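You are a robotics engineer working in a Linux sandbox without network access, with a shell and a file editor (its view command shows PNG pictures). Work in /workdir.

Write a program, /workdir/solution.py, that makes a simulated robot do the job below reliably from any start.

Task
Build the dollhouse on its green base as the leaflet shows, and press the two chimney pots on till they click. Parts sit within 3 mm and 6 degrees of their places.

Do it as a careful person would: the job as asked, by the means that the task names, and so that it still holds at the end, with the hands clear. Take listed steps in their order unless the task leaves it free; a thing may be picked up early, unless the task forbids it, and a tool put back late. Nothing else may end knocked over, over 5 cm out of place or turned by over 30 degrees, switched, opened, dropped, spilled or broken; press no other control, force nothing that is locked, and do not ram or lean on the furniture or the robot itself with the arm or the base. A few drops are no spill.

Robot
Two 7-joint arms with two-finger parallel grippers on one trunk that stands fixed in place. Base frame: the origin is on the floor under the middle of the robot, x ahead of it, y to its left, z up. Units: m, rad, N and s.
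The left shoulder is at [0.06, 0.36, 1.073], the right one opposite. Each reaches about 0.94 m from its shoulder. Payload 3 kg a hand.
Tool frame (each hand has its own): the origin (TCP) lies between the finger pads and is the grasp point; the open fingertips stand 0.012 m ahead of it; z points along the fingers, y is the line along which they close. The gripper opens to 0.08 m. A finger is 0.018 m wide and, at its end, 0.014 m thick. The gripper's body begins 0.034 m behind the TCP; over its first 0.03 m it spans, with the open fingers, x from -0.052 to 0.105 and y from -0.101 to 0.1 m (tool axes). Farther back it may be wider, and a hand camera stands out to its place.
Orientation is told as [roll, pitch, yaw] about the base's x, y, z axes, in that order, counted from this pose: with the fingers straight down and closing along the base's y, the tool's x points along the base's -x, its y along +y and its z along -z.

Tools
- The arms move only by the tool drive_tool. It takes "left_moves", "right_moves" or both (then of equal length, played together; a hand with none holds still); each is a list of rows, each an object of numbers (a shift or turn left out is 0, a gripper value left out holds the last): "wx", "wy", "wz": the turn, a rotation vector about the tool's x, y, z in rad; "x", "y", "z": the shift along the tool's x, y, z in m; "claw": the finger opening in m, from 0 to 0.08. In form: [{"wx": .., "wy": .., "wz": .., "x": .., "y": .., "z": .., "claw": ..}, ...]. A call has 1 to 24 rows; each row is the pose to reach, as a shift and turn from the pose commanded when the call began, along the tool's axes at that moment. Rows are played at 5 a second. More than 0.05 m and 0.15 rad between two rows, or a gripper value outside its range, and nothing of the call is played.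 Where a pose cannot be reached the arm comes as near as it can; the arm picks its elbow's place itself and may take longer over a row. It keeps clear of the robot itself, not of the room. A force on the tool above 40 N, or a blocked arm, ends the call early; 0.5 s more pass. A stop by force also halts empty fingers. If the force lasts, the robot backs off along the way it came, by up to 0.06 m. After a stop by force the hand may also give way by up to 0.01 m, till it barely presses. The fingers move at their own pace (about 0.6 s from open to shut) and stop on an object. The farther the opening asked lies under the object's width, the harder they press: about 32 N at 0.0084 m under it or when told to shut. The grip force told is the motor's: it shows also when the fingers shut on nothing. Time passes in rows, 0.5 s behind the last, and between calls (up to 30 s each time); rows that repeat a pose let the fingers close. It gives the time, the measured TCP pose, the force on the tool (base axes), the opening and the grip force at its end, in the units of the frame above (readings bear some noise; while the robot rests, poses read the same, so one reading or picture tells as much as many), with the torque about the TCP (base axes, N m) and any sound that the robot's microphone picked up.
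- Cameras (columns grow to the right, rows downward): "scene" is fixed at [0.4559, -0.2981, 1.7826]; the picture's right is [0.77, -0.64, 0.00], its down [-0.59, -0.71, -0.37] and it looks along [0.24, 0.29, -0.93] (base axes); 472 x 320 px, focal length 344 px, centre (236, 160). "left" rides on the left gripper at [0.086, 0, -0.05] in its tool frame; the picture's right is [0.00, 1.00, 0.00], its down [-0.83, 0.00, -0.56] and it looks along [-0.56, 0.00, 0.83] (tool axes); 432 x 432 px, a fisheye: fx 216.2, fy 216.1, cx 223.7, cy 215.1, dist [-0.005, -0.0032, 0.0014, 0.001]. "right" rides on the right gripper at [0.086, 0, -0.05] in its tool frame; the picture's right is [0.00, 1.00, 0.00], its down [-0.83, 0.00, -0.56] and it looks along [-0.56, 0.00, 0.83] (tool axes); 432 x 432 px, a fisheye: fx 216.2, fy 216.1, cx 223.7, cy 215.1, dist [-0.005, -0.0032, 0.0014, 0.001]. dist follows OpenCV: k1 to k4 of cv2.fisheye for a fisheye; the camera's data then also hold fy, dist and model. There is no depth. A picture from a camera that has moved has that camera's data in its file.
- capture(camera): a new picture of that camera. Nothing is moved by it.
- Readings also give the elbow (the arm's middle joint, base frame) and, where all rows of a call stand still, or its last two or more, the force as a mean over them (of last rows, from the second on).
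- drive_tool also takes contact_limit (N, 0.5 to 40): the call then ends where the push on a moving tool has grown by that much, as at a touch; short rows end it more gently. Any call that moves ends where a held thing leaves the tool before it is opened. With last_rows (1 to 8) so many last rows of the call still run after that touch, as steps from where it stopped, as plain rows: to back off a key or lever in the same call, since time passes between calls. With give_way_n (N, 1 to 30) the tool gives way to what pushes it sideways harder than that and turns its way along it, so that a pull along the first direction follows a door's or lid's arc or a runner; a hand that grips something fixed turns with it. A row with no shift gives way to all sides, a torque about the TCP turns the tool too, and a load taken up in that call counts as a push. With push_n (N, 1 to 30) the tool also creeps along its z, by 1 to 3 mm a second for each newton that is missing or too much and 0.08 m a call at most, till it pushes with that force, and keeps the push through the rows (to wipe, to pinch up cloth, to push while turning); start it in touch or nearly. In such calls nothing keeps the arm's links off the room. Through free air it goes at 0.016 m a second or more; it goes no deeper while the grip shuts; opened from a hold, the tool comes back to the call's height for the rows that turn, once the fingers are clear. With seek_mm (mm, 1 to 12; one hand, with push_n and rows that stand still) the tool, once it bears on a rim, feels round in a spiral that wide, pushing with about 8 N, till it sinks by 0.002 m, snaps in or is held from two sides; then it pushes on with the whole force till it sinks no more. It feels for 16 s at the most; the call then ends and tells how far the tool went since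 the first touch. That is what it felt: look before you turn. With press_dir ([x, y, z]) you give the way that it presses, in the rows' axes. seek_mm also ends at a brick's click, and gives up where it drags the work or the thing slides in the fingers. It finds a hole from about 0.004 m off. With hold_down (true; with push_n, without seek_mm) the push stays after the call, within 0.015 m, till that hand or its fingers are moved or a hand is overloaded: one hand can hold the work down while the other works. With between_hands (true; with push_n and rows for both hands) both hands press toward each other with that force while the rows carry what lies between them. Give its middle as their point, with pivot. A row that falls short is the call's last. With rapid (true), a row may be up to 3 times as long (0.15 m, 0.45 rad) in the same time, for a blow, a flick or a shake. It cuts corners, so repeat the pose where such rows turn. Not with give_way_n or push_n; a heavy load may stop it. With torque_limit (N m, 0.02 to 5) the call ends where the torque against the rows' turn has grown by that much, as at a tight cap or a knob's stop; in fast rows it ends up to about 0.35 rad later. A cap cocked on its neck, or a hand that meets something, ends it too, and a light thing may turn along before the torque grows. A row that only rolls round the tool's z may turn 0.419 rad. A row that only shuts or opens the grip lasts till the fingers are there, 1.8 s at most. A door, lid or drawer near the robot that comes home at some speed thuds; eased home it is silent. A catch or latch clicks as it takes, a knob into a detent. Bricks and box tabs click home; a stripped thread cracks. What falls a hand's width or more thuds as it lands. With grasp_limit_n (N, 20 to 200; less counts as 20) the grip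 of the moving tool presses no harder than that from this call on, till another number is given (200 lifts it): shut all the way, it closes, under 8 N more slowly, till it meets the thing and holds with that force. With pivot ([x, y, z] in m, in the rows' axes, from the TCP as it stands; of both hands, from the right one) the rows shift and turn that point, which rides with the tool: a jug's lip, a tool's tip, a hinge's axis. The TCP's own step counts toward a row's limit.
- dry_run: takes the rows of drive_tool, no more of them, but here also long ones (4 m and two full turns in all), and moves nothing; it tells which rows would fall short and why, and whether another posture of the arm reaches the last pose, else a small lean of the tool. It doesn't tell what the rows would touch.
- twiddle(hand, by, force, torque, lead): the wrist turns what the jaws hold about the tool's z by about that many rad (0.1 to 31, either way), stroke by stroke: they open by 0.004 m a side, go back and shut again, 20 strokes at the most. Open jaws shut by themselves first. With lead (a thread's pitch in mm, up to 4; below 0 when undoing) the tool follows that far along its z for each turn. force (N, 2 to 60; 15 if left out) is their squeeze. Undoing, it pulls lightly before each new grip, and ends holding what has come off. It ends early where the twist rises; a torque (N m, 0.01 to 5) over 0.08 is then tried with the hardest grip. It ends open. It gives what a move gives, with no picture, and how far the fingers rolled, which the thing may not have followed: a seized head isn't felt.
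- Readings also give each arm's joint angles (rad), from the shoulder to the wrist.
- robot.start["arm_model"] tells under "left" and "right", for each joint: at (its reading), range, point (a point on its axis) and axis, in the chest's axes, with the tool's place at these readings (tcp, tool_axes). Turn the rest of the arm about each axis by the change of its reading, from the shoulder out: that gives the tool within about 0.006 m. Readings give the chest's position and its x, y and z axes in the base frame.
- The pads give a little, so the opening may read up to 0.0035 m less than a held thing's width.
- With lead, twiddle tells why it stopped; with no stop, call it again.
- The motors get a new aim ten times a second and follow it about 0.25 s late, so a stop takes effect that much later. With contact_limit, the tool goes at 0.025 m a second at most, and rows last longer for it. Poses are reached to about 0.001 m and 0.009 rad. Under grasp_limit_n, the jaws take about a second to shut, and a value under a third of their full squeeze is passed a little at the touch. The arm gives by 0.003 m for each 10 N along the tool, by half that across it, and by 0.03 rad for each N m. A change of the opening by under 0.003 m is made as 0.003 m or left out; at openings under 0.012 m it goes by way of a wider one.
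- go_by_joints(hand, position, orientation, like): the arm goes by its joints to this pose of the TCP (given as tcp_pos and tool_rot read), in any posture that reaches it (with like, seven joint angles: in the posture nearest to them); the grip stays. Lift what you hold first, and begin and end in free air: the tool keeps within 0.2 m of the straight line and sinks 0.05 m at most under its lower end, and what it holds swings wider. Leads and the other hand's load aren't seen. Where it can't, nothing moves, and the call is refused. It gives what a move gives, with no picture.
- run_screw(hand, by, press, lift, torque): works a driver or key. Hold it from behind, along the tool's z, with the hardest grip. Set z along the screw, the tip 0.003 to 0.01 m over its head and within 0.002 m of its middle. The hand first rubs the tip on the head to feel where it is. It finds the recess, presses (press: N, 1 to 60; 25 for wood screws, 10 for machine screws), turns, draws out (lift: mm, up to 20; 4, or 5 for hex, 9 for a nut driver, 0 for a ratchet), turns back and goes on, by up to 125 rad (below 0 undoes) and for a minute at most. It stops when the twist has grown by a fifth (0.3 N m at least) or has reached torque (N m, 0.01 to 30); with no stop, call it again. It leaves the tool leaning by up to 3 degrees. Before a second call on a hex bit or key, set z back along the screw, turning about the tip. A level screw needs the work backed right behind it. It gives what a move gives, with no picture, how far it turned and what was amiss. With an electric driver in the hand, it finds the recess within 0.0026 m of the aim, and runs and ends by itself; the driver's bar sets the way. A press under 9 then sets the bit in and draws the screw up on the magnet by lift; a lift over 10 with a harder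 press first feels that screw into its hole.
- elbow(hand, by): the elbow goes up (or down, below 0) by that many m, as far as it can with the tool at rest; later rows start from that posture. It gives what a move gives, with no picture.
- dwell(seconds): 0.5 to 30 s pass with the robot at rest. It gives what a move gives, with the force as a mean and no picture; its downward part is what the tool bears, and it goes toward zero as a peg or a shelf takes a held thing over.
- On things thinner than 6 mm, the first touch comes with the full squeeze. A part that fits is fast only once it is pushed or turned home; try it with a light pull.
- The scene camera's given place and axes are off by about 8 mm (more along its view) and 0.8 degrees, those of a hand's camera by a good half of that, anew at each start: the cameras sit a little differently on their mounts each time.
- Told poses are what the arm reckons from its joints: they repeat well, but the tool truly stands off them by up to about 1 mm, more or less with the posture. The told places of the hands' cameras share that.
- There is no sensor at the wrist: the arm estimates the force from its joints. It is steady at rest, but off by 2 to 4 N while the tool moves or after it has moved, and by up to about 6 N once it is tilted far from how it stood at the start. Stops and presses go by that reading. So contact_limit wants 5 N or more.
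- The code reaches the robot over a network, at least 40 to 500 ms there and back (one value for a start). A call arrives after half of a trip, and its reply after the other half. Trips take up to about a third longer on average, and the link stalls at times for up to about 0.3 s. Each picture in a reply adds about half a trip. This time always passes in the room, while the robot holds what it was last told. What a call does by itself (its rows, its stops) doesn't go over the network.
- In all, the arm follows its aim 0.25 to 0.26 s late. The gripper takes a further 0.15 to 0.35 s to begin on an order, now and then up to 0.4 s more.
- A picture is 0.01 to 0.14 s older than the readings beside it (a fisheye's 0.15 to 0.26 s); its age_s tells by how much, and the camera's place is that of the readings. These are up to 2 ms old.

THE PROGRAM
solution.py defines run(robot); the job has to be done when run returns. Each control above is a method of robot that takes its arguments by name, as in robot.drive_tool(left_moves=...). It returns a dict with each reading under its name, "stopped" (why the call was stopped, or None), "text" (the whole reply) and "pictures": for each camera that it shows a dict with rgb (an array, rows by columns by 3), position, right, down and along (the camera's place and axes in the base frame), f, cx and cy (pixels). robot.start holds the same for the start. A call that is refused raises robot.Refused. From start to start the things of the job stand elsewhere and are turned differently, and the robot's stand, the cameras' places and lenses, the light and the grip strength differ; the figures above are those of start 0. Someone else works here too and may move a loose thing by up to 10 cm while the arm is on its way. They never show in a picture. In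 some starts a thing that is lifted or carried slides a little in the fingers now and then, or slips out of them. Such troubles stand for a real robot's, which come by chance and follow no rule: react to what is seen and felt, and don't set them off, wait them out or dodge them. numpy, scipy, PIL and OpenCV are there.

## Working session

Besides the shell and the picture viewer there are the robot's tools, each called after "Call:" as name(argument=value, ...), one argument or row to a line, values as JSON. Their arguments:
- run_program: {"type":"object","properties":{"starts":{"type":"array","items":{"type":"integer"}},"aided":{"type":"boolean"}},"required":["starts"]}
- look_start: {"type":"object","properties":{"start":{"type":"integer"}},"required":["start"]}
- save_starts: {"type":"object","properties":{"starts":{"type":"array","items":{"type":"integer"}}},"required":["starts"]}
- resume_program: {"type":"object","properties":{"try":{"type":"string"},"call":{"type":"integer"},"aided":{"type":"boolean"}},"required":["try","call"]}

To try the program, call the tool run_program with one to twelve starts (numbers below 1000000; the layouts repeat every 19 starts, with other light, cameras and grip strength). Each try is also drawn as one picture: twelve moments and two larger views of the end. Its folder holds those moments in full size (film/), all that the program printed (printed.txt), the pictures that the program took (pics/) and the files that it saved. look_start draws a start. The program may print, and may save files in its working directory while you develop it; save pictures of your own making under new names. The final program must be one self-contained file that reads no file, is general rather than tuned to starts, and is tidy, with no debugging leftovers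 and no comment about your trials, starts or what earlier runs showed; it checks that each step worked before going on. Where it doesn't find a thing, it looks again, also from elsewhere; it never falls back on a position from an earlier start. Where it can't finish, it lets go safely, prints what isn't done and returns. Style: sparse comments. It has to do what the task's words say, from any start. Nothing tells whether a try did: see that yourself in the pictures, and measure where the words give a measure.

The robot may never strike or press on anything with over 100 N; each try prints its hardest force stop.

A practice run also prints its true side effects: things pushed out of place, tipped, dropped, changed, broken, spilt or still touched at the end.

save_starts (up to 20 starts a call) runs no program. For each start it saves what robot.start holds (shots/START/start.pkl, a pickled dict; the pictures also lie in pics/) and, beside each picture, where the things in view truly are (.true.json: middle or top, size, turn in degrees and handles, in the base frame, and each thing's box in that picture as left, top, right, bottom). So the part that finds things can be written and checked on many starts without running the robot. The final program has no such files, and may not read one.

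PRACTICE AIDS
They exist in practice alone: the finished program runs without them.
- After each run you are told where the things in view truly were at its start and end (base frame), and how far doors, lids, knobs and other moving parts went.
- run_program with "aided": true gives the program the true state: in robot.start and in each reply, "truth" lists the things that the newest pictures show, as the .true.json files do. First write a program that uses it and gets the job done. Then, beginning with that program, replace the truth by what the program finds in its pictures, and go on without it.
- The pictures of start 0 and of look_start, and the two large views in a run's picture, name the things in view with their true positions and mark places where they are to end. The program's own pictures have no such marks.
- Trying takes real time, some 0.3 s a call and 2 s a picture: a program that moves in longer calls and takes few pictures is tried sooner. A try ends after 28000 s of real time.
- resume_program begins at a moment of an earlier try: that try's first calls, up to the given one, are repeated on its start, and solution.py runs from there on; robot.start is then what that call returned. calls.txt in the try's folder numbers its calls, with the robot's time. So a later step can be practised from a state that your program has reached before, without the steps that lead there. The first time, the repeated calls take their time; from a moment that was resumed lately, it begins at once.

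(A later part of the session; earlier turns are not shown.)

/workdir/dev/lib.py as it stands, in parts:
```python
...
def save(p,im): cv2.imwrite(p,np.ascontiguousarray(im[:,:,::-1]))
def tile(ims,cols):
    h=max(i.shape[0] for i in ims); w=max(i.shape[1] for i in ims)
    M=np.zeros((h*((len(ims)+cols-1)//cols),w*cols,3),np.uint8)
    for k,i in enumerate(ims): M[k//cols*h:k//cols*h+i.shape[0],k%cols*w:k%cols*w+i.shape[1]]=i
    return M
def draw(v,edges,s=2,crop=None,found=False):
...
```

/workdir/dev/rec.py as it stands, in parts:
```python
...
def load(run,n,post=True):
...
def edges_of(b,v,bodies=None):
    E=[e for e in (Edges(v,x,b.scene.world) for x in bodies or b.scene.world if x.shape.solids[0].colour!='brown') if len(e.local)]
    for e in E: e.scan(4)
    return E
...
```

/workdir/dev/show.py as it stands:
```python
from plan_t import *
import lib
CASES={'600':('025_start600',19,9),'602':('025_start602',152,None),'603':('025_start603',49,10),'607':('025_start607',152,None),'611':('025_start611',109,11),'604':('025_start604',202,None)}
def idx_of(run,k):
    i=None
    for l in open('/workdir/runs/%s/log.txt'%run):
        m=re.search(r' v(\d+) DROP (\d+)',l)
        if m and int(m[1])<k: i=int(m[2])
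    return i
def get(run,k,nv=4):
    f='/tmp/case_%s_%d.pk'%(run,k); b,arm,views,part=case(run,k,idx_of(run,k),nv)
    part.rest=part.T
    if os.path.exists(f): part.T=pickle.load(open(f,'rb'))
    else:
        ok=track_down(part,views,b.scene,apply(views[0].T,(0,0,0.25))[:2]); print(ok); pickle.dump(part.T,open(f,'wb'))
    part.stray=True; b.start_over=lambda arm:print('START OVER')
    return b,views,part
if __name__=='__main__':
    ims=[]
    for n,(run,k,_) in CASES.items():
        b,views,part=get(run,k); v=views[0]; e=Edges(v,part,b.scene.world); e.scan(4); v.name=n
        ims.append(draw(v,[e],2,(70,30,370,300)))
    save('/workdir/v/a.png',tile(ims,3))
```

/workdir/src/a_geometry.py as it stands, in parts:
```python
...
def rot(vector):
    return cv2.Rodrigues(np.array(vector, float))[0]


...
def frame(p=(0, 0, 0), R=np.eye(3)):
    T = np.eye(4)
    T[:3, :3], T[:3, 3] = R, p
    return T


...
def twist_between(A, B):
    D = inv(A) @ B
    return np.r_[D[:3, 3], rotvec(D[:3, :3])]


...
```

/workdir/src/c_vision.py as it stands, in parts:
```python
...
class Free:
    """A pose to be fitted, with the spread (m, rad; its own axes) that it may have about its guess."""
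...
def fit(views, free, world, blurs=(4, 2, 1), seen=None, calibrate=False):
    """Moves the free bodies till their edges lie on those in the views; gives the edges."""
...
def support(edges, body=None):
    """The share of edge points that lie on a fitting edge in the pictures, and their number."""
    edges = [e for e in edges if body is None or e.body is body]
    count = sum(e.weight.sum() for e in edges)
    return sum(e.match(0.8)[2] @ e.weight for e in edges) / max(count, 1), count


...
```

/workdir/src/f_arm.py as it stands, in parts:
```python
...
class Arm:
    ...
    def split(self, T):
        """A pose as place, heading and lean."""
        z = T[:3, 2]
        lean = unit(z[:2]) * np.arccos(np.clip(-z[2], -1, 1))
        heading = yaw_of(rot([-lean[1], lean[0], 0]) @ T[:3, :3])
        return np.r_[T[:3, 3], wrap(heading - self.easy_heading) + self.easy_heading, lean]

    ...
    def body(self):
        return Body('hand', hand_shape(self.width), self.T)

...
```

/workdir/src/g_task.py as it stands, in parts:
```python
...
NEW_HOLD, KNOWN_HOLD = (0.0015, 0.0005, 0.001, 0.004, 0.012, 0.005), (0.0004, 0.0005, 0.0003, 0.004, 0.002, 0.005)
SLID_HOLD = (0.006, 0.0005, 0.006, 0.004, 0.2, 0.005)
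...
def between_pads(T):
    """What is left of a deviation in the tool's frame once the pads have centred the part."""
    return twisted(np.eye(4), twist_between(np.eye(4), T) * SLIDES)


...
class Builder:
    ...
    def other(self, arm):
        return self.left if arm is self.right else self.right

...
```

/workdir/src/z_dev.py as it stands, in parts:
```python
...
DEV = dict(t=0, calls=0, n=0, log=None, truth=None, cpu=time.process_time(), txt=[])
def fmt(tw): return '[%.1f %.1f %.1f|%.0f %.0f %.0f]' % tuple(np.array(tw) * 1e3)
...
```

```bash
cd /workdir && awk '/c283 v90 DROP/{on=1} on&&n++<46' runs/026_start711/log.txt | grep -v guess | cut -c7-200; echo; awk '/c396 v123 DROP/{on=1} on&&n++<42' runs/026_start702/log.txt | grep -v guess | cut -c7-180
```

```text
c283 v90 DROP 18 side wall hand [0.73  0.044 0.997] rest [0.624 0.271 0.769]
c293 v94   track side wall 0.83 [0.691 0.067 0.786] up [-0.    0.99 -0.11]
c293 v94    flat 0.81 0.83 -3.0 [-0.01  0.11  0.  ]
c293 v94 
c293 v94 == side wall left lean 55 cost 4.9 w8 skew [ 1.8 -0.  -2.6]
c295 v95 see side wall 0.66/116 [0.0 0.0 -0.6|-0 -3 1]
c298 v96 see side wall 0.54/112 [-0.3 0.1 -1.5|-0 3 2]
c299 v96   grip 8.1 [-0.8 0.7 0.7|-1 2 -5]
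c303 v97 see base 0.44/187 [-2.2 8.4 0.2|2 2 -7] held 0.71/63 [-1.1 0.3 1.7|-0 -2 -1]
c314 v101 find base [(0.24, 0.18), (0.29, 0.18), (0.16, 0.12), (0.19, 0.12)]
c324 v105 find base [(0.25, 0.23), (0.31, 0.23)]
c333 v109 find base [(0.34, 0.15), (0.34, 0.15), (0.44, 0.13), (0.47, 0.13)]
c337 v110   SHORT right hand : row 7 (row 7: the arm would meet the other arm; short by 0.015 m and 0.017 rad)
c337 v110   UNWIND [0.735, 0.819, 0.122, 1.119, -0.18, 0.686, -3.044]
c338 v110   SHORT right hand : row 1 (row 1: the arm would meet the other arm; short by 0.031 m and 0.0 rad)
c340 v110   SHORT right hand : row 17 (row 17: the arm would meet the other arm; short by 0.013 m and 0.035 rad)
c340 v110   UNWIND [0.703, 0.571, 0.133, 1.445, -0.171, 0.618, -2.815]
c341 v110   SHORT right hand : row 1 (row 1: the arm would meet the other arm; short by 0.031 m and 0.0 rad)
c343 v110   SHORT right hand : row 17 (row 17: the arm would meet the other arm; short by 0.013 m and 0.035 rad)
c343 v110   UNWIND [0.702, 0.572, 0.134, 1.44, -0.169, 0.632, -2.815]
c344 v110   SHORT right hand : row 1 (row 1: the arm would meet the other arm; short by 0.031 m and 0.0 rad)
c345 v110 END Trouble('the right hand cannot reach its place')
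c345 v110   LAY DOWN [0.631 0.191 0.806] [-0.58 -0.   -0.82]
c349 v110   STOP stopped in row 20 (left hand): touch [ 1.3 -0.2  0.2]
c350 v110   STOP stopped in row 2 (left hand): touch [-0.2 -0.1  1.9]
c357 v110 #### step 12 cpu 145
c357 v110 == side wall left lean 5 cost 0.4
c359 v111 see short rack 0.78/240 [-0.8 0.1 0.2|-1 -2 4]
c362 v112 see short rack 0.72/307 [0.1 0.4 0.3|0 0 -1]
c363 v112   grip 8.1 [0.7 0.1 -0.5|1 -1 -2]
c366 v112   STOP INJECTED: the held thing left the tool [ 1.   0.  -2.1]
c366 v112 DROP 19 side wall hand [0.688 0.243 0.921] rest [0.626 0.347 0.769]
c375 v116   track side wall 0.82 [0.723 0.197 0.739] up [1.   0.04 0.08]
c375 v116    flat 0.80 0.82 -0.5 [ 0.07  0.04 -0.  ]
c375 v116 
c375 v116 == side wall left lean 18 cost 21.8 w70 skew [-0.2 -0.  -0.2]

c396 v123 DROP 21 inner wall hand [0.634 0.386 0.819] rest [0.642 0.385 0.768]
c397 v123   STOP stopped in row 6 (left hand): the held thing left the tool [-1.9 -0.9 -1.3]
c406 v127   track inner wall 0.82 [0.653 0.323 0.737] up [ 1.    0.   -0.01]
c406 v127    flat 0.84 0.82 -0.0 [-0.01  0.    0.  ]
c406 v127 
c406 v127 == inner wall left lean 0 cost 8.4 w32 skew [0. 0. 0.]
c409 v128 see inner wall 0.82/129 [-0.0 0.0 0.5|1 0 0]
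c412 v129 see inner wall 0.70/144 [-0.0 0.1 0.5|0 0 -0]
c413 v129   grip 31.5 [-1.7 0.1 0.6|0 -2 -0]
c414 v129   HANDOVER to right cost 0.3 [ 0.    -0.008  0.061] [ 0.    0.26 -0.97]
c416 v129   dry left every row is in reach
c418 v130 see inner wall 0.74/145 [-0.1 0.2 -0.1|-1 0 -5] held 0.73/145 [-2.4 0.7 0.4|6 1 -8]
c418 v130   dry right every row is in reach
c420 v131 see inner wall 0.76/79 [-0.8 0.6 -1.3|9 -6 7]
c422 v132 see inner wall 0.73/109 [-0.2 -0.6 -0.8|-9 6 -3]
c423 v132   grip 8.0 [-0.2 0.2 0.5|0 -8 1]
c428 v133 see base 0.65/257 [-1.5 -0.7 -0.0|-2 -2 1] held 0.67/70 [-0.4 -0.1 0.4|-1 -6 3]
c432 v134 see base 0.60/489 [0.1 -0.3 -0.6|-1 1 -2] held 0.62/62 [-0.7 -0.0 0.2|0 -6 -1]
c432 v134   off [-0.2 1.2 16.3|8 6 7]
c434 v135 see base 0.58/489 [-0.2 0.1 -0.1|-1 0 -0] held 0.55/62 [-0.6 0.0 0.4|0 -6 -1]
c434 v135   off [-0.3 0.9 16.4|9 1 -1]
c436 v136 see base 0.54/523 [0.0 -0.1 -0.1|0 0 0] held 0.61/62 [-0.5 0.1 0.4|0 -7 -1]
c436 v136   off [-0.7 0.8 16.3|1 2 -1]
c438 v137 see base 0.57/516 [0.2 -0.0 0.1|0 0 -1] held 0.54/62 [-0.4 0.1 0.4|1 -7 -2]
c438 v137   off [-0.3 0.2 12.2|-1 6 0]
c439 v137   STOP stopped in row 4 (right hand): touch [ 0.9 -1.2  0.9]
c439 v137   height 7.8 [ 0.9 -1.2  0.9]
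c442 v138 see base 0.57/520 [-0.5 0.1 0.0|-0 -0 1] held 0.32/60 [-0.2 0.0 0.4|0 -7 -1] SLID 0.60/60 [2.0 -0.4 -8.9|1 -5 -2]
c442 v138   off [-0.0 -0.6 20.9|-5 3 0]
c443 v138   STOP stopped in row 8 (right hand): touch [0.3 0.  2.3]
c443 v138   height 14.3 [0.3 0.  2.3]
c446 v139 see base 0.35/524 [0.0 0.1 0.3|-3 -2 2] held 0.55/58 [2.4 0.1 -9.1|0 -5 0]
c446 v139   off [0.4 2.5 14.6|3 2 -1]
c448 v140 see base 0.36/517 [-0.1 -0.2 0.1|-0 -1 1] held 0.51/57 [2.2 -0.1 -9.2|0 -5 0]
c448 v140   off [-0.1 2.0 14.4|-1 4 -2]
c449 v140   STOP stopped in row 4 (right hand): touch [ 0.5 -0.4  2.5]
c449 v140   height 14.6 [ 0.5 -0.4  2.5]
```

```bash
cd /workdir && awk '/c500 v150 DROP/{on=1} on&&n++<26' runs/026_start711/log.txt | grep -v guess | cut -c7-170; echo; awk '/c162 v53 DROP/{on=1} on&&n++<52' runs/026_start710/log.txt | grep -v guess | cut -c7-180 | tail -42
```

```text
c500 v150 DROP 21 inner wall hand [0.617 0.309 0.886] rest [0.625 0.308 0.769]
c510 v154   track inner wall 0.83 [0.625 0.309 0.769] up [ 0. -0.  1.]
c510 v154 
c510 v154 == inner wall left lean 15 cost 0.3 w8 skew [ 0.8 -0.  -3. ]
c512 v155 see inner wall 0.82/75 [-0.2 -0.0 -0.2|-6 -3 -0]
c515 v156 see inner wall 0.80/123 [-0.1 -0.0 0.6|-2 1 0]
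c516 v156   grip 8.1 [-0.4 -0.2 -1.1|-3 1 -8]
c520 v157 see base 0.33/272 [1.9 6.4 1.0|1 -0 15] held 0.69/82 [-0.6 0.1 -1.4|-1 -4 -1]
c531 v161 find base [(0.25, 0.18), (0.31, 0.18), (0.16, 0.12), (0.18, 0.12)]
c541 v165 find base [(0.26, 0.23), (0.3, 0.23)]
c550 v169 find base [(0.34, 0.15), (0.34, 0.15), (0.19, 0.13), (0.17, 0.13)]
c554 v170   SHORT right hand : row 7 (row 7: the arm would meet the other arm; short by 0.011 m and 0.0 rad)
c554 v170   UNWIND [0.799, 0.826, 0.026, 1.121, -0.093, 0.667, -3.07]
c555 v170   SHORT right hand : row 1 (row 1: the arm would meet the other arm; short by 0.034 m and 0.0 rad)
c557 v170   SHORT right hand : row 18 (row 18: the arm would meet the other arm; short by 0.017 m and 0.052 rad)
c557 v170   UNWIND [0.805, 0.569, 0.003, 1.456, -0.061, 0.604, -2.871]
c558 v170   SHORT right hand : row 1 (row 1: the arm would meet the other arm; short by 0.036 m and 0.0 rad)
c560 v170   SHORT right hand : row 17 (row 17: the arm would meet the other arm; short by 0.013 m and 0.035 rad)
c560 v170   UNWIND [0.792, 0.578, 0.017, 1.445, -0.075, 0.606, -2.864]
c561 v170   SHORT right hand : row 1 (row 1: the arm would meet the other arm; short by 0.037 m and 0.0 rad)
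c562 v170 END Trouble('the right hand cannot reach its place')

c162 v53 DROP 16 side wall hand [ 0.736 -0.028  0.914] rest [0.676 0.225 0.768]
c173 v57   track side wall 0.54 [ 0.701 -0.105  0.73 ] up [-0.83  0.09  0.55]
c183 v61   track side wall 0.81 [ 0.708 -0.092  0.739] up [-0.95 -0.17 -0.26]
c183 v61 
c184 v61 == side wall left lean 18 cost 41.6 w70 skew [0.2 0.  0.2]
c186 v62 see side wall 0.76/151 [0.5 1.2 -0.4|5 -11 8]
c189 v63 see side wall 0.81/65 [-0.8 1.1 0.3|4 4 -4]
c190 v63   grip 71.8 [-0.8 -0.4 1.0|2 9 4]
c191 v63   HANDOVER to right cost 10.2 [0.    0.018 0.008] [ 0.   -0.87  0.5 ]
c192 v63   dry left every row is in reach
c194 v64 see side wall 0.66/58 [-1.5 2.4 0.8|-13 65 -7] held 0.31/57 [-0.9 -0.1 0.7|-2 11 1]
c194 v64   dry right every row is in reach
c197 v65 see side wall 0.68/99 [-2.6 -0.8 1.4|10 -2 59]
c199 v66 see side wall 0.65/81 [0.2 0.3 -1.3|-7 8 -1]
c200 v66   grip 8.0 [-1.5 -0.2 -0.4|0 5 -6]
c203 v66   HANDOVER to left cost 8.9 [0.    0.008 0.061] [-0.   -0.26 -0.97]
c204 v66   dry right right hand would fall short: row 16, 17, 18 (row 16: joint 7 at its end (1 is at the shoulder); short by 0.0 m and 0.454 rad; another posture of the a
c204 v66   dry right right hand would fall short: row 15, 16, 17 (row 15: joint 7 at its end (1 is at the shoulder); short by 0.001 m and 0.436 rad; another posture of the
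c204 v66   dry right every row is in reach
c207 v67 see side wall 0.70/46 [-0.1 0.4 -0.1|-1 1 -0] held 0.71/46 [-1.0 0.5 -0.9|0 8 2]
c207 v67   dry left every row is in reach
c209 v68 see side wall 0.61/94 [0.2 0.8 -0.8|-15 1 3]
c211 v69 see side wall 0.52/130 [0.2 -0.6 -1.7|-11 -3 -8]
c212 v69   grip 8.0 [-0.4 0.3 1.6|2 11 8]
c216 v69   UNWIND [-2.091, 0.627, 2.025, 2.536, -0.661, 1.023, -2.136]
c218 v69   BY JOINTS 0.6 [2.07, -1.382, -1.162, 1.913, -1.243, 1.883, -1.405]
c219 v69   BY JOINTS 0.66 [2.203, -1.347, -1.225, 1.691, -1.295, 1.88, -1.504]
c220 v69   BY JOINTS 0.55 [1.974, -1.417, -1.105, 2.077, -1.196, 1.888, -2.238]
c222 v69   BY JOINTS 0.66 [-0.998, 0.466, 1.326, 1.772, -0.471, 1.285, -1.0]
c226 v70 see base 0.68/274 [0.8 -1.6 0.2|2 0 -9] held 0.61/82 [-0.7 0.4 2.1|1 12 2]
c228 v70   STOP stopped in row 11 (left hand): touch [-0.4  0.1  0.8]
c229 v70   STOP stopped in row 6 (left hand): touch [-1.1 -1.7 -0.6]
c229 v70   TOUCH on the way down
c231 v71 see base 0.69/245 [-0.1 0.1 -0.2|-0 0 -3] held 0.33/84 [0.0 0.6 0.5|-0 19 -2] SLID 0.71/96 [-0.1 0.4 3.2|3 396 0]
c235 v72 see base 0.60/350 [0.3 -1.0 -0.5|-3 -1 4] held 0.73/94 [-0.3 0.5 3.3|3 396 2]
c235 v72   off [-8.9 -22.2 11.3|3 -0 -7]
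c237 v73 see base 0.61/347 [0.1 -0.1 0.1|-1 -1 0] held 0.71/94 [-0.9 0.3 3.2|3 396 2]
c237 v73   off [-8.2 -22.1 10.5|2 0 0]
c239 v74 see base 0.60/349 [-0.1 -0.2 -0.3|-0 0 0] held 0.72/95 [-1.0 0.5 3.4|2 396 2]
c239 v74   off [-9.3 -23.8 11.2|-1 6 1]
c241 v75 see base 0.60/348 [-0.2 0.1 -0.0|0 -0 -0] held 0.72/94 [-1.0 0.1 3.5|2 396 -1]
c241 v75   off [-8.3 -22.8 10.6|-3 -3 3]
```

```bash
cd /workdir/dev && python rec.py 026_start710 s2 c70,40,370,340 69 70 71
```

```text
(no output)
```

View /workdir/v/a.png

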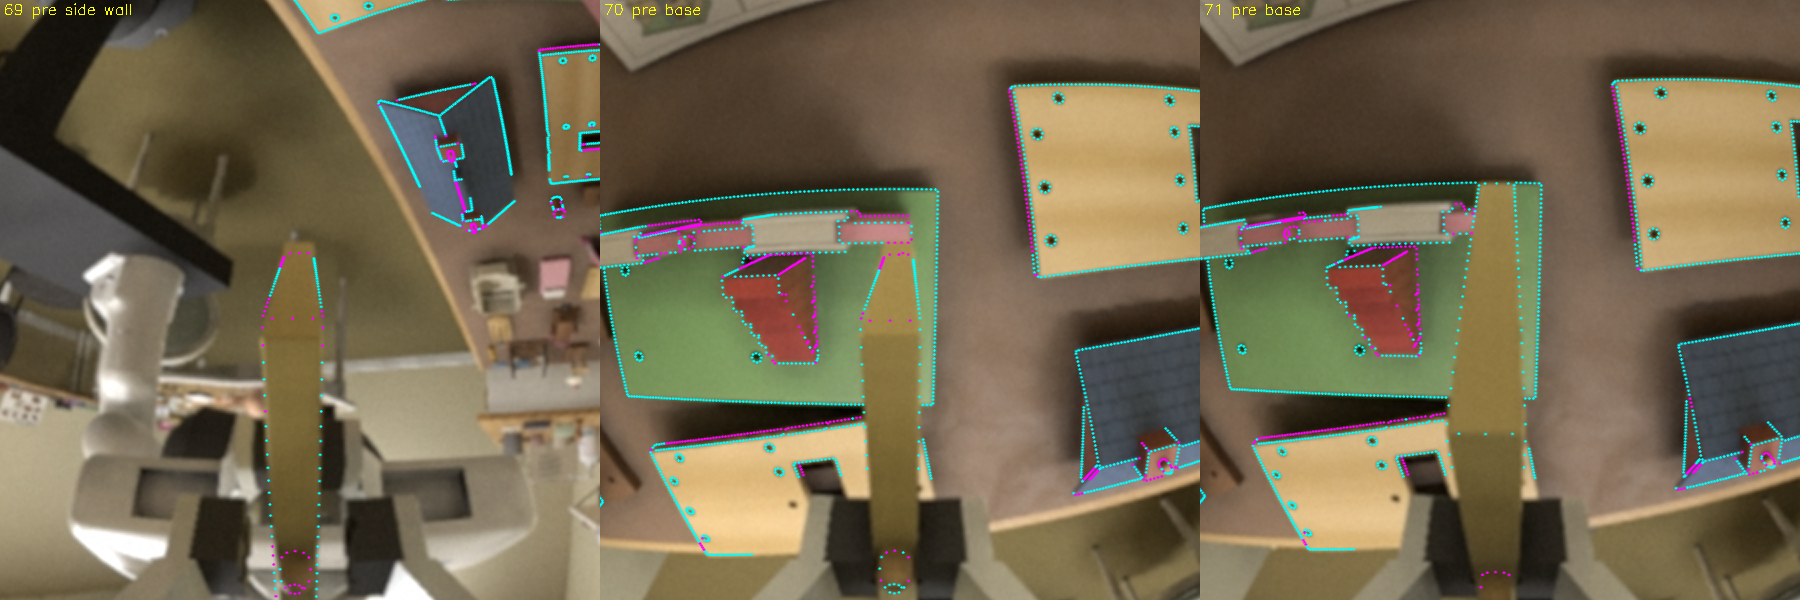

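```bash
cd /workdir/dev && cat > held.py <<'E'
from rec import *
lib.DEV['quiet']=True
run=sys.argv[1]
for n in sys.argv[2:]:
    b,arm,v=load(run,int(n),post=False); h=next(a for a in b.arms if a.load); W=b.scene.world+[b.other(arm).body()]
    known=h.T@between_pads(h.hold.local); h.hold.T=known
    s0=support(fit([v],[Free(h.hold,NEW_HOLD,known)],W,(5,2.5,1.3),[h.load])); out=[]; t=time.time()
    for dx,dz,sw in itertools.product((-0.008,0,0.008),(-0.008,0,0.008),(0,-0.15,0.15,-0.35,0.35)):
        T=known@frame((dx,0,dz),rot((0,sw,0))); h.hold.T=T
        s=support(fit([v],[Free(h.hold,SLID_HOLD,T)],W,(8,4,2,1.3),[h.load])); out.append((round(s[0],2),int(s[1]),fmt(twist_between(known,h.hold.T))))
    out.sort(reverse=True); print(n,arm.side,'holder',h.side,'%.2f/%d'%s0,out[0],out[3],out[8],'%.0fs'%(time.time()-t))
E
python held.py 026_start710 64 65 66 67 68 69 70
```

```text
64 left holder left 0.31/57 (np.float64(0.34), 65, '[2.3 0.0 0.1|-2 69 1]') (np.float64(0.33), 67, '[1.3 -0.0 -3.5|-1 -71 1]') (np.float64(0.31), 49, '[9.2 -0.0 -7.1|0 -38 -0]') 3s
65 right holder left 0.66/103 (np.float64(0.68), 108, '[-4.6 0.7 1.1|-1 -58 -3]') (np.float64(0.68), 106, '[-4.1 0.5 0.9|-0 -59 -2]') (np.float64(0.67), 102, '[1.5 0.0 -2.4|-1 -63 1]') 3s
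66 right holder left 0.63/84 (np.float64(0.67), 97, '[7.5 -0.1 1.5|-0 -73 1]') (np.float64(0.62), 84, '[-0.3 0.0 0.6|-4 1 3]') (np.float64(0.49), 122, '[0.8 0.2 2.3|0 -155 -1]') 2s
67 right holder right 0.71/46 (np.float64(0.85), 43, '[-6.3 0.5 0.4|0 125 3]') (np.float64(0.84), 43, '[-6.4 0.5 0.5|0 124 3]') (np.float64(0.84), 34, '[-6.4 0.5 -9.3|-1 -59 3]') 2s
68 left holder right 0.58/97 (np.float64(0.65), 94, '[-6.3 0.2 -0.1|0 129 1]') (np.float64(0.65), 94, '[-6.0 0.2 0.3|0 129 1]') (np.float64(0.64), 95, '[-6.1 0.2 0.0|0 128 1]') 2s
69 left holder right 0.51/130 (np.float64(0.62), 132, '[-6.0 0.6 0.7|-3 97 1]') (np.float64(0.62), 131, '[-5.9 0.6 0.6|-3 96 1]') (np.float64(0.51), 132, '[-5.6 0.7 -3.6|-3 173 -1]') 2s
70 left holder left 0.61/82 (np.float64(0.71), 91, '[-1.5 0.4 2.5|1 80 2]') (np.float64(0.71), 90, '[-1.3 0.5 2.4|1 80 2]') (np.float64(0.71), 89, '[-1.4 0.4 2.4|1 79 2]') 2s
```

```bash
cd /workdir/dev && cat > look.py <<'E'
from show import *
ims=[]
for a in sys.argv[1:]:
    run,k=a.split(':'); run=glob.glob('/workdir/runs/*_start'+run)[-1].split('/')[-1] if len(run)==3 else run
    b,arm,v=load(run,int(k)); v.name=a; ims.append(draw(v,edges_of(b,v,[x for x in b.scene.world if x.stray]) if any(x.stray for x in b.scene.world) else [],2,(66,30,366,300)))
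save('/workdir/v/a.png',tile(ims,3))
E
python look.py 702:106 704:108 706:135 710:158 709:61 705:169
```

```text
(no output)
```

View /workdir/v/a.png

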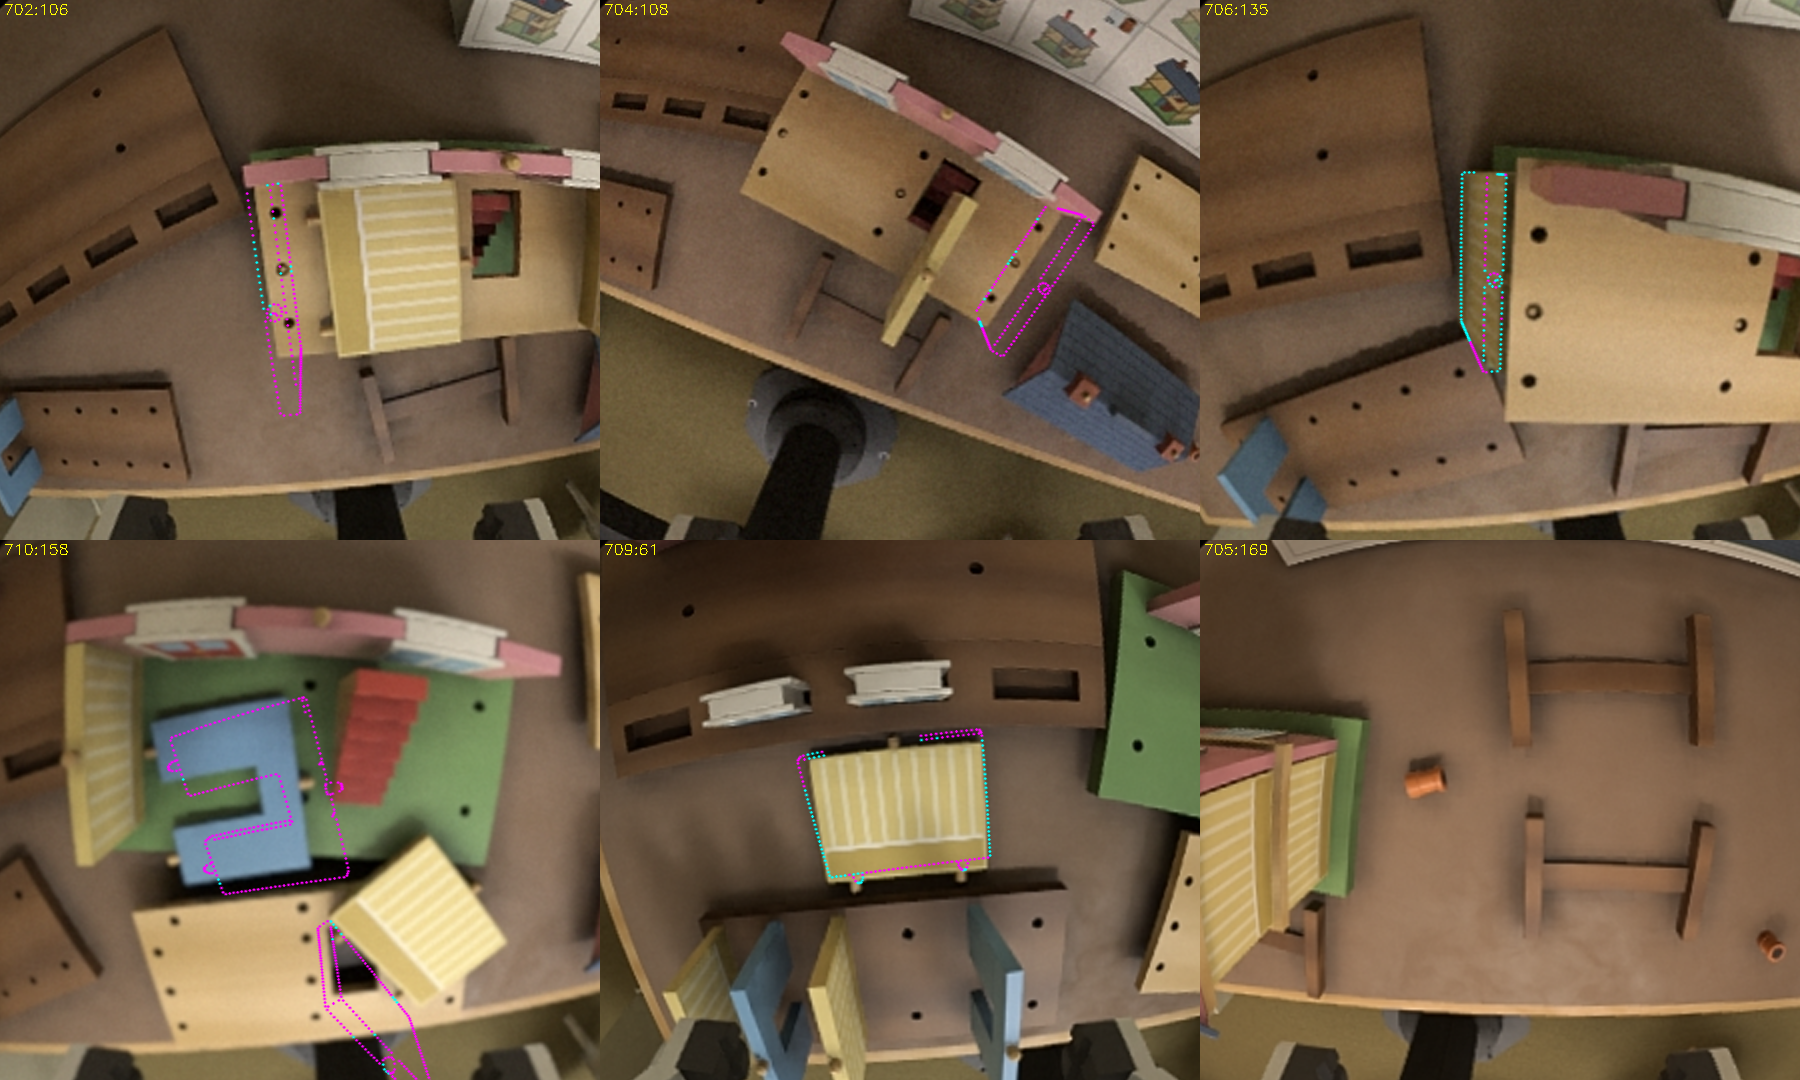

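```bash
cd /workdir && grep -E "DRAG|dragged" runs/026_start7{09,10,05,02,08}/log.txt | sed -E 's/.*start(...).log.txt: +[0-9]+/\1/' | cut -c1-120 | head -34; awk '/w5 skew/{on=1} on&&n++<22' runs/026_start709/log.txt | grep -v guess | cut -c7-170
```

```text
709 c168 v56   DRAG left [ 20. -35.   0.] cost 2.1 lean 17 [0.743 0.245 0.757]
709 c172 v56   dragged [ 18. -35.  -2.] [-4.   2.1  8.1]
709 c181 v60   DRAG left [ 35. -20.   9.] cost 4.5 lean 17 [0.775 0.214 0.759]
709 c186 v60   dragged [ 35. -19. -10.] [-3.6  5.8  4.4]
709 c195 v64   DRAG left [-20.   0.   0.] cost 2.5 lean 0 [0.738 0.247 0.74 ]
709 c198 v64   dragged [-17.   0.  -0.] [4.2 0.9 5.8]
709 c208 v68   DRAG left [-20.   0.   0.] cost 2.8 lean 0 [0.737 0.257 0.74 ]
709 c211 v68   dragged [-19.  -0.  -0.] [3.8 1.1 5.9]
709 c221 v72   DRAG left [-20.   0.   0.] cost 3.1 lean 0 [0.736 0.243 0.74 ]
709 c224 v72   dragged [-17.  -0.  -0.] [4.6 0.6 6.3]
709 c234 v76   DRAG left [-20.   0.   0.] cost 5.8 lean 0 [0.735 0.26  0.74 ]
709 c237 v76   dragged [-17.  -0.  -0.] [ 4.  -0.6  4.2]
709 c271 v87   DRAG left [-35.  20.   0.] cost 7.1 lean 0 [0.707 0.153 0.753]
709 c275 v87   dragged [-34.  19. -10.] [ 2.6 -2.1  5.2]
709 c284 v91   DRAG right [17. 10.  0.] cost 12.9 lean 34 [0.663 0.171 0.758]
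709 c295 v91   dragged [ 17.   9. -10.] [-1.9  0.1  3.9]
709 c306 v95   DRAG left [17. 10.  0.] cost 9.3 lean 0 [0.686 0.17  0.748]
709 c309 v95   dragged [17.  8. -8.] [-3.4 -0.2  6.8]
709 c666 v209   DRAG left [ -0. -40.   0.] cost 11.1 lean 34 [ 0.705 -0.195  0.752]
709 c671 v209   dragged [ -0. -40.  -2.] [0.  1.4 0.6]
710 c475 v161   DRAG left [-17. -10.   0.] cost 7.9 lean 17 [0.731 0.074 0.761]
710 c478 v161   dragged [-16.  -9.   0.] [-0.1  0.   4. ]
710 c489 v165   DRAG left [17. 10.  0.] cost 6.9 lean 17 [0.713 0.08  0.761]
710 c493 v165   dragged [18.  8.  1.] [-3.1 -1.9  7. ]
710 c503 v169   DRAG left [-17. -10.   0.] cost 6.7 lean 17 [0.74  0.074 0.761]
710 c507 v169   dragged [-15.  -8.   1.] [2.6 2.1 6.2]
710 c517 v173   DRAG left [17. 10.  0.] cost 8.0 lean 17 [0.714 0.068 0.761]
710 c520 v173   dragged [17.  9.  1.] [-3.1 -2.7  4.6]
710 c531 v177   DRAG left [-17. -10.   0.] cost 3.0 lean 17 [0.745 0.077 0.761]
710 c535 v177   dragged [-15.  -8.   1.] [4.4 2.7 6.7]
710 c545 v181   DRAG left [17. 10.  0.] cost 2.5 lean 17 [0.728 0.07  0.761]
710 c549 v181   dragged [17.  9.  1.] [-4.7 -3.3  5.7]
710 c559 v185   DRAG left [-17.  10.   0.] cost 1.3 lean 17 [0.732 0.082 0.761]
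710 c563 v185   dragged [-16.   7.   1.] [ 0.7 -4.8  5.2]
c247 v80 == side wall left lean 0 cost 50.8 w5 skew [0. 0. 0.]
c250 v81 see side wall 0.76/76 [0.0 -0.4 0.1|4 0 -0]
c253 v82 see side wall 0.35/5 [-0.0 0.4 -0.5|-1 -0 -0]
c254 v82   grip 4.3 [-0.7 -0.2 0.1|-0 2 1]
c255 v82   HANDOVER to right cost 1.6 [ 0.    -0.018  0.008] [0.   0.5  0.87]
c256 v82   dry left every row is in reach
c258 v83 see side wall 0.43/56 [-0.0 0.3 0.1|5 2 -0] held 0.30/59 [0.0 0.2 0.3|-1 3 0] SLID 0.44/56 [10.4 -5.0 3.8|-1 -832 -0]
c258 v83   LAY DOWN [0.717 0.249 0.647] [ 0.09 -0.62 -0.78]
c260 v83   STOP stopped in row 14 (left hand): touch [-0.4  0.   2.6]
c261 v83   STOP stopped in row 3 (left hand): touch [ 2.9 -1.5  1.1]
c271 v87   track side wall 0.60 [0.706 0.203 0.718] up [-0.8   0.    0.59]
c271 v87   DRAG left [-35.  20.   0.] cost 7.1 lean 0 [0.707 0.153 0.753]
c275 v87   dragged [-34.  19. -10.] [ 2.6 -2.1  5.2]
```

```bash
cd /workdir; wc -l src/*.py; ls runs | tail -5; cat build.py; ls dev
```

```text
   189 src/a_geometry.py
    82 src/b_parts.py
   278 src/c_vision.py
   113 src/d_scene.py
   146 src/d_stray.py
   398 src/e_plan.py
   121 src/f_arm.py
   579 src/g_task.py
    56 src/z_dev.py
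  1962 total
026_start707
026_start708
026_start709
026_start710
026_start711
import glob,sys,re
final='final' in sys.argv
out=''
for f in sorted(glob.glob('/workdir/src/*.py')):
    if final and 'z_dev' in f: continue
    out+=''.join(l for l in open(f) if not(final and l.rstrip().endswith('# DEV')))
for a in sys.argv[1:]:
    if a.endswith('.py'): out+=open(a).read()
    if a.endswith('.st'):
        sys.path.insert(0,'/workdir/dev'); from outset import *; import base64
        st=pickle.load(open(a,'rb')); st['outset']=outset_of(a.split('/rec/')[0]); out+='import base64; RESUME = base64.b64decode(%r)\n'%base64.b64encode(pickle.dumps(st))
open('/workdir/solution.py','w').write(out); compile(out,'s','exec'); print(len(out.splitlines()),'lines')
ba.py
bak1
bak2
bak3
bind.py
brief.sh
col.py
col2.py
core0.py
dbg.py
doors.py
dragt.py
drops.py
ed.py
f1.txt
f2.txt
feas.py
feas2.py
flat_t.py
held.py
inject.py
kin.py
lab.pk
lab.py
lab2.py
lay.py
lib.py
look.py
m1.py
m2.py
m3.py
m4.py
m5.py
m6.py
m7.py
meas.py
mem.py
ms.py
o1.txt
o2.txt
odd.sh
outset.py
pl.py
plan_t.py
rec.py
roofs.pk
show.py
story.sh
stray.py
sv.py
t1.py
t2.py
t608.py
t_arm.py
test_drops.py
test_stuck.py
vis.py
why.py
```

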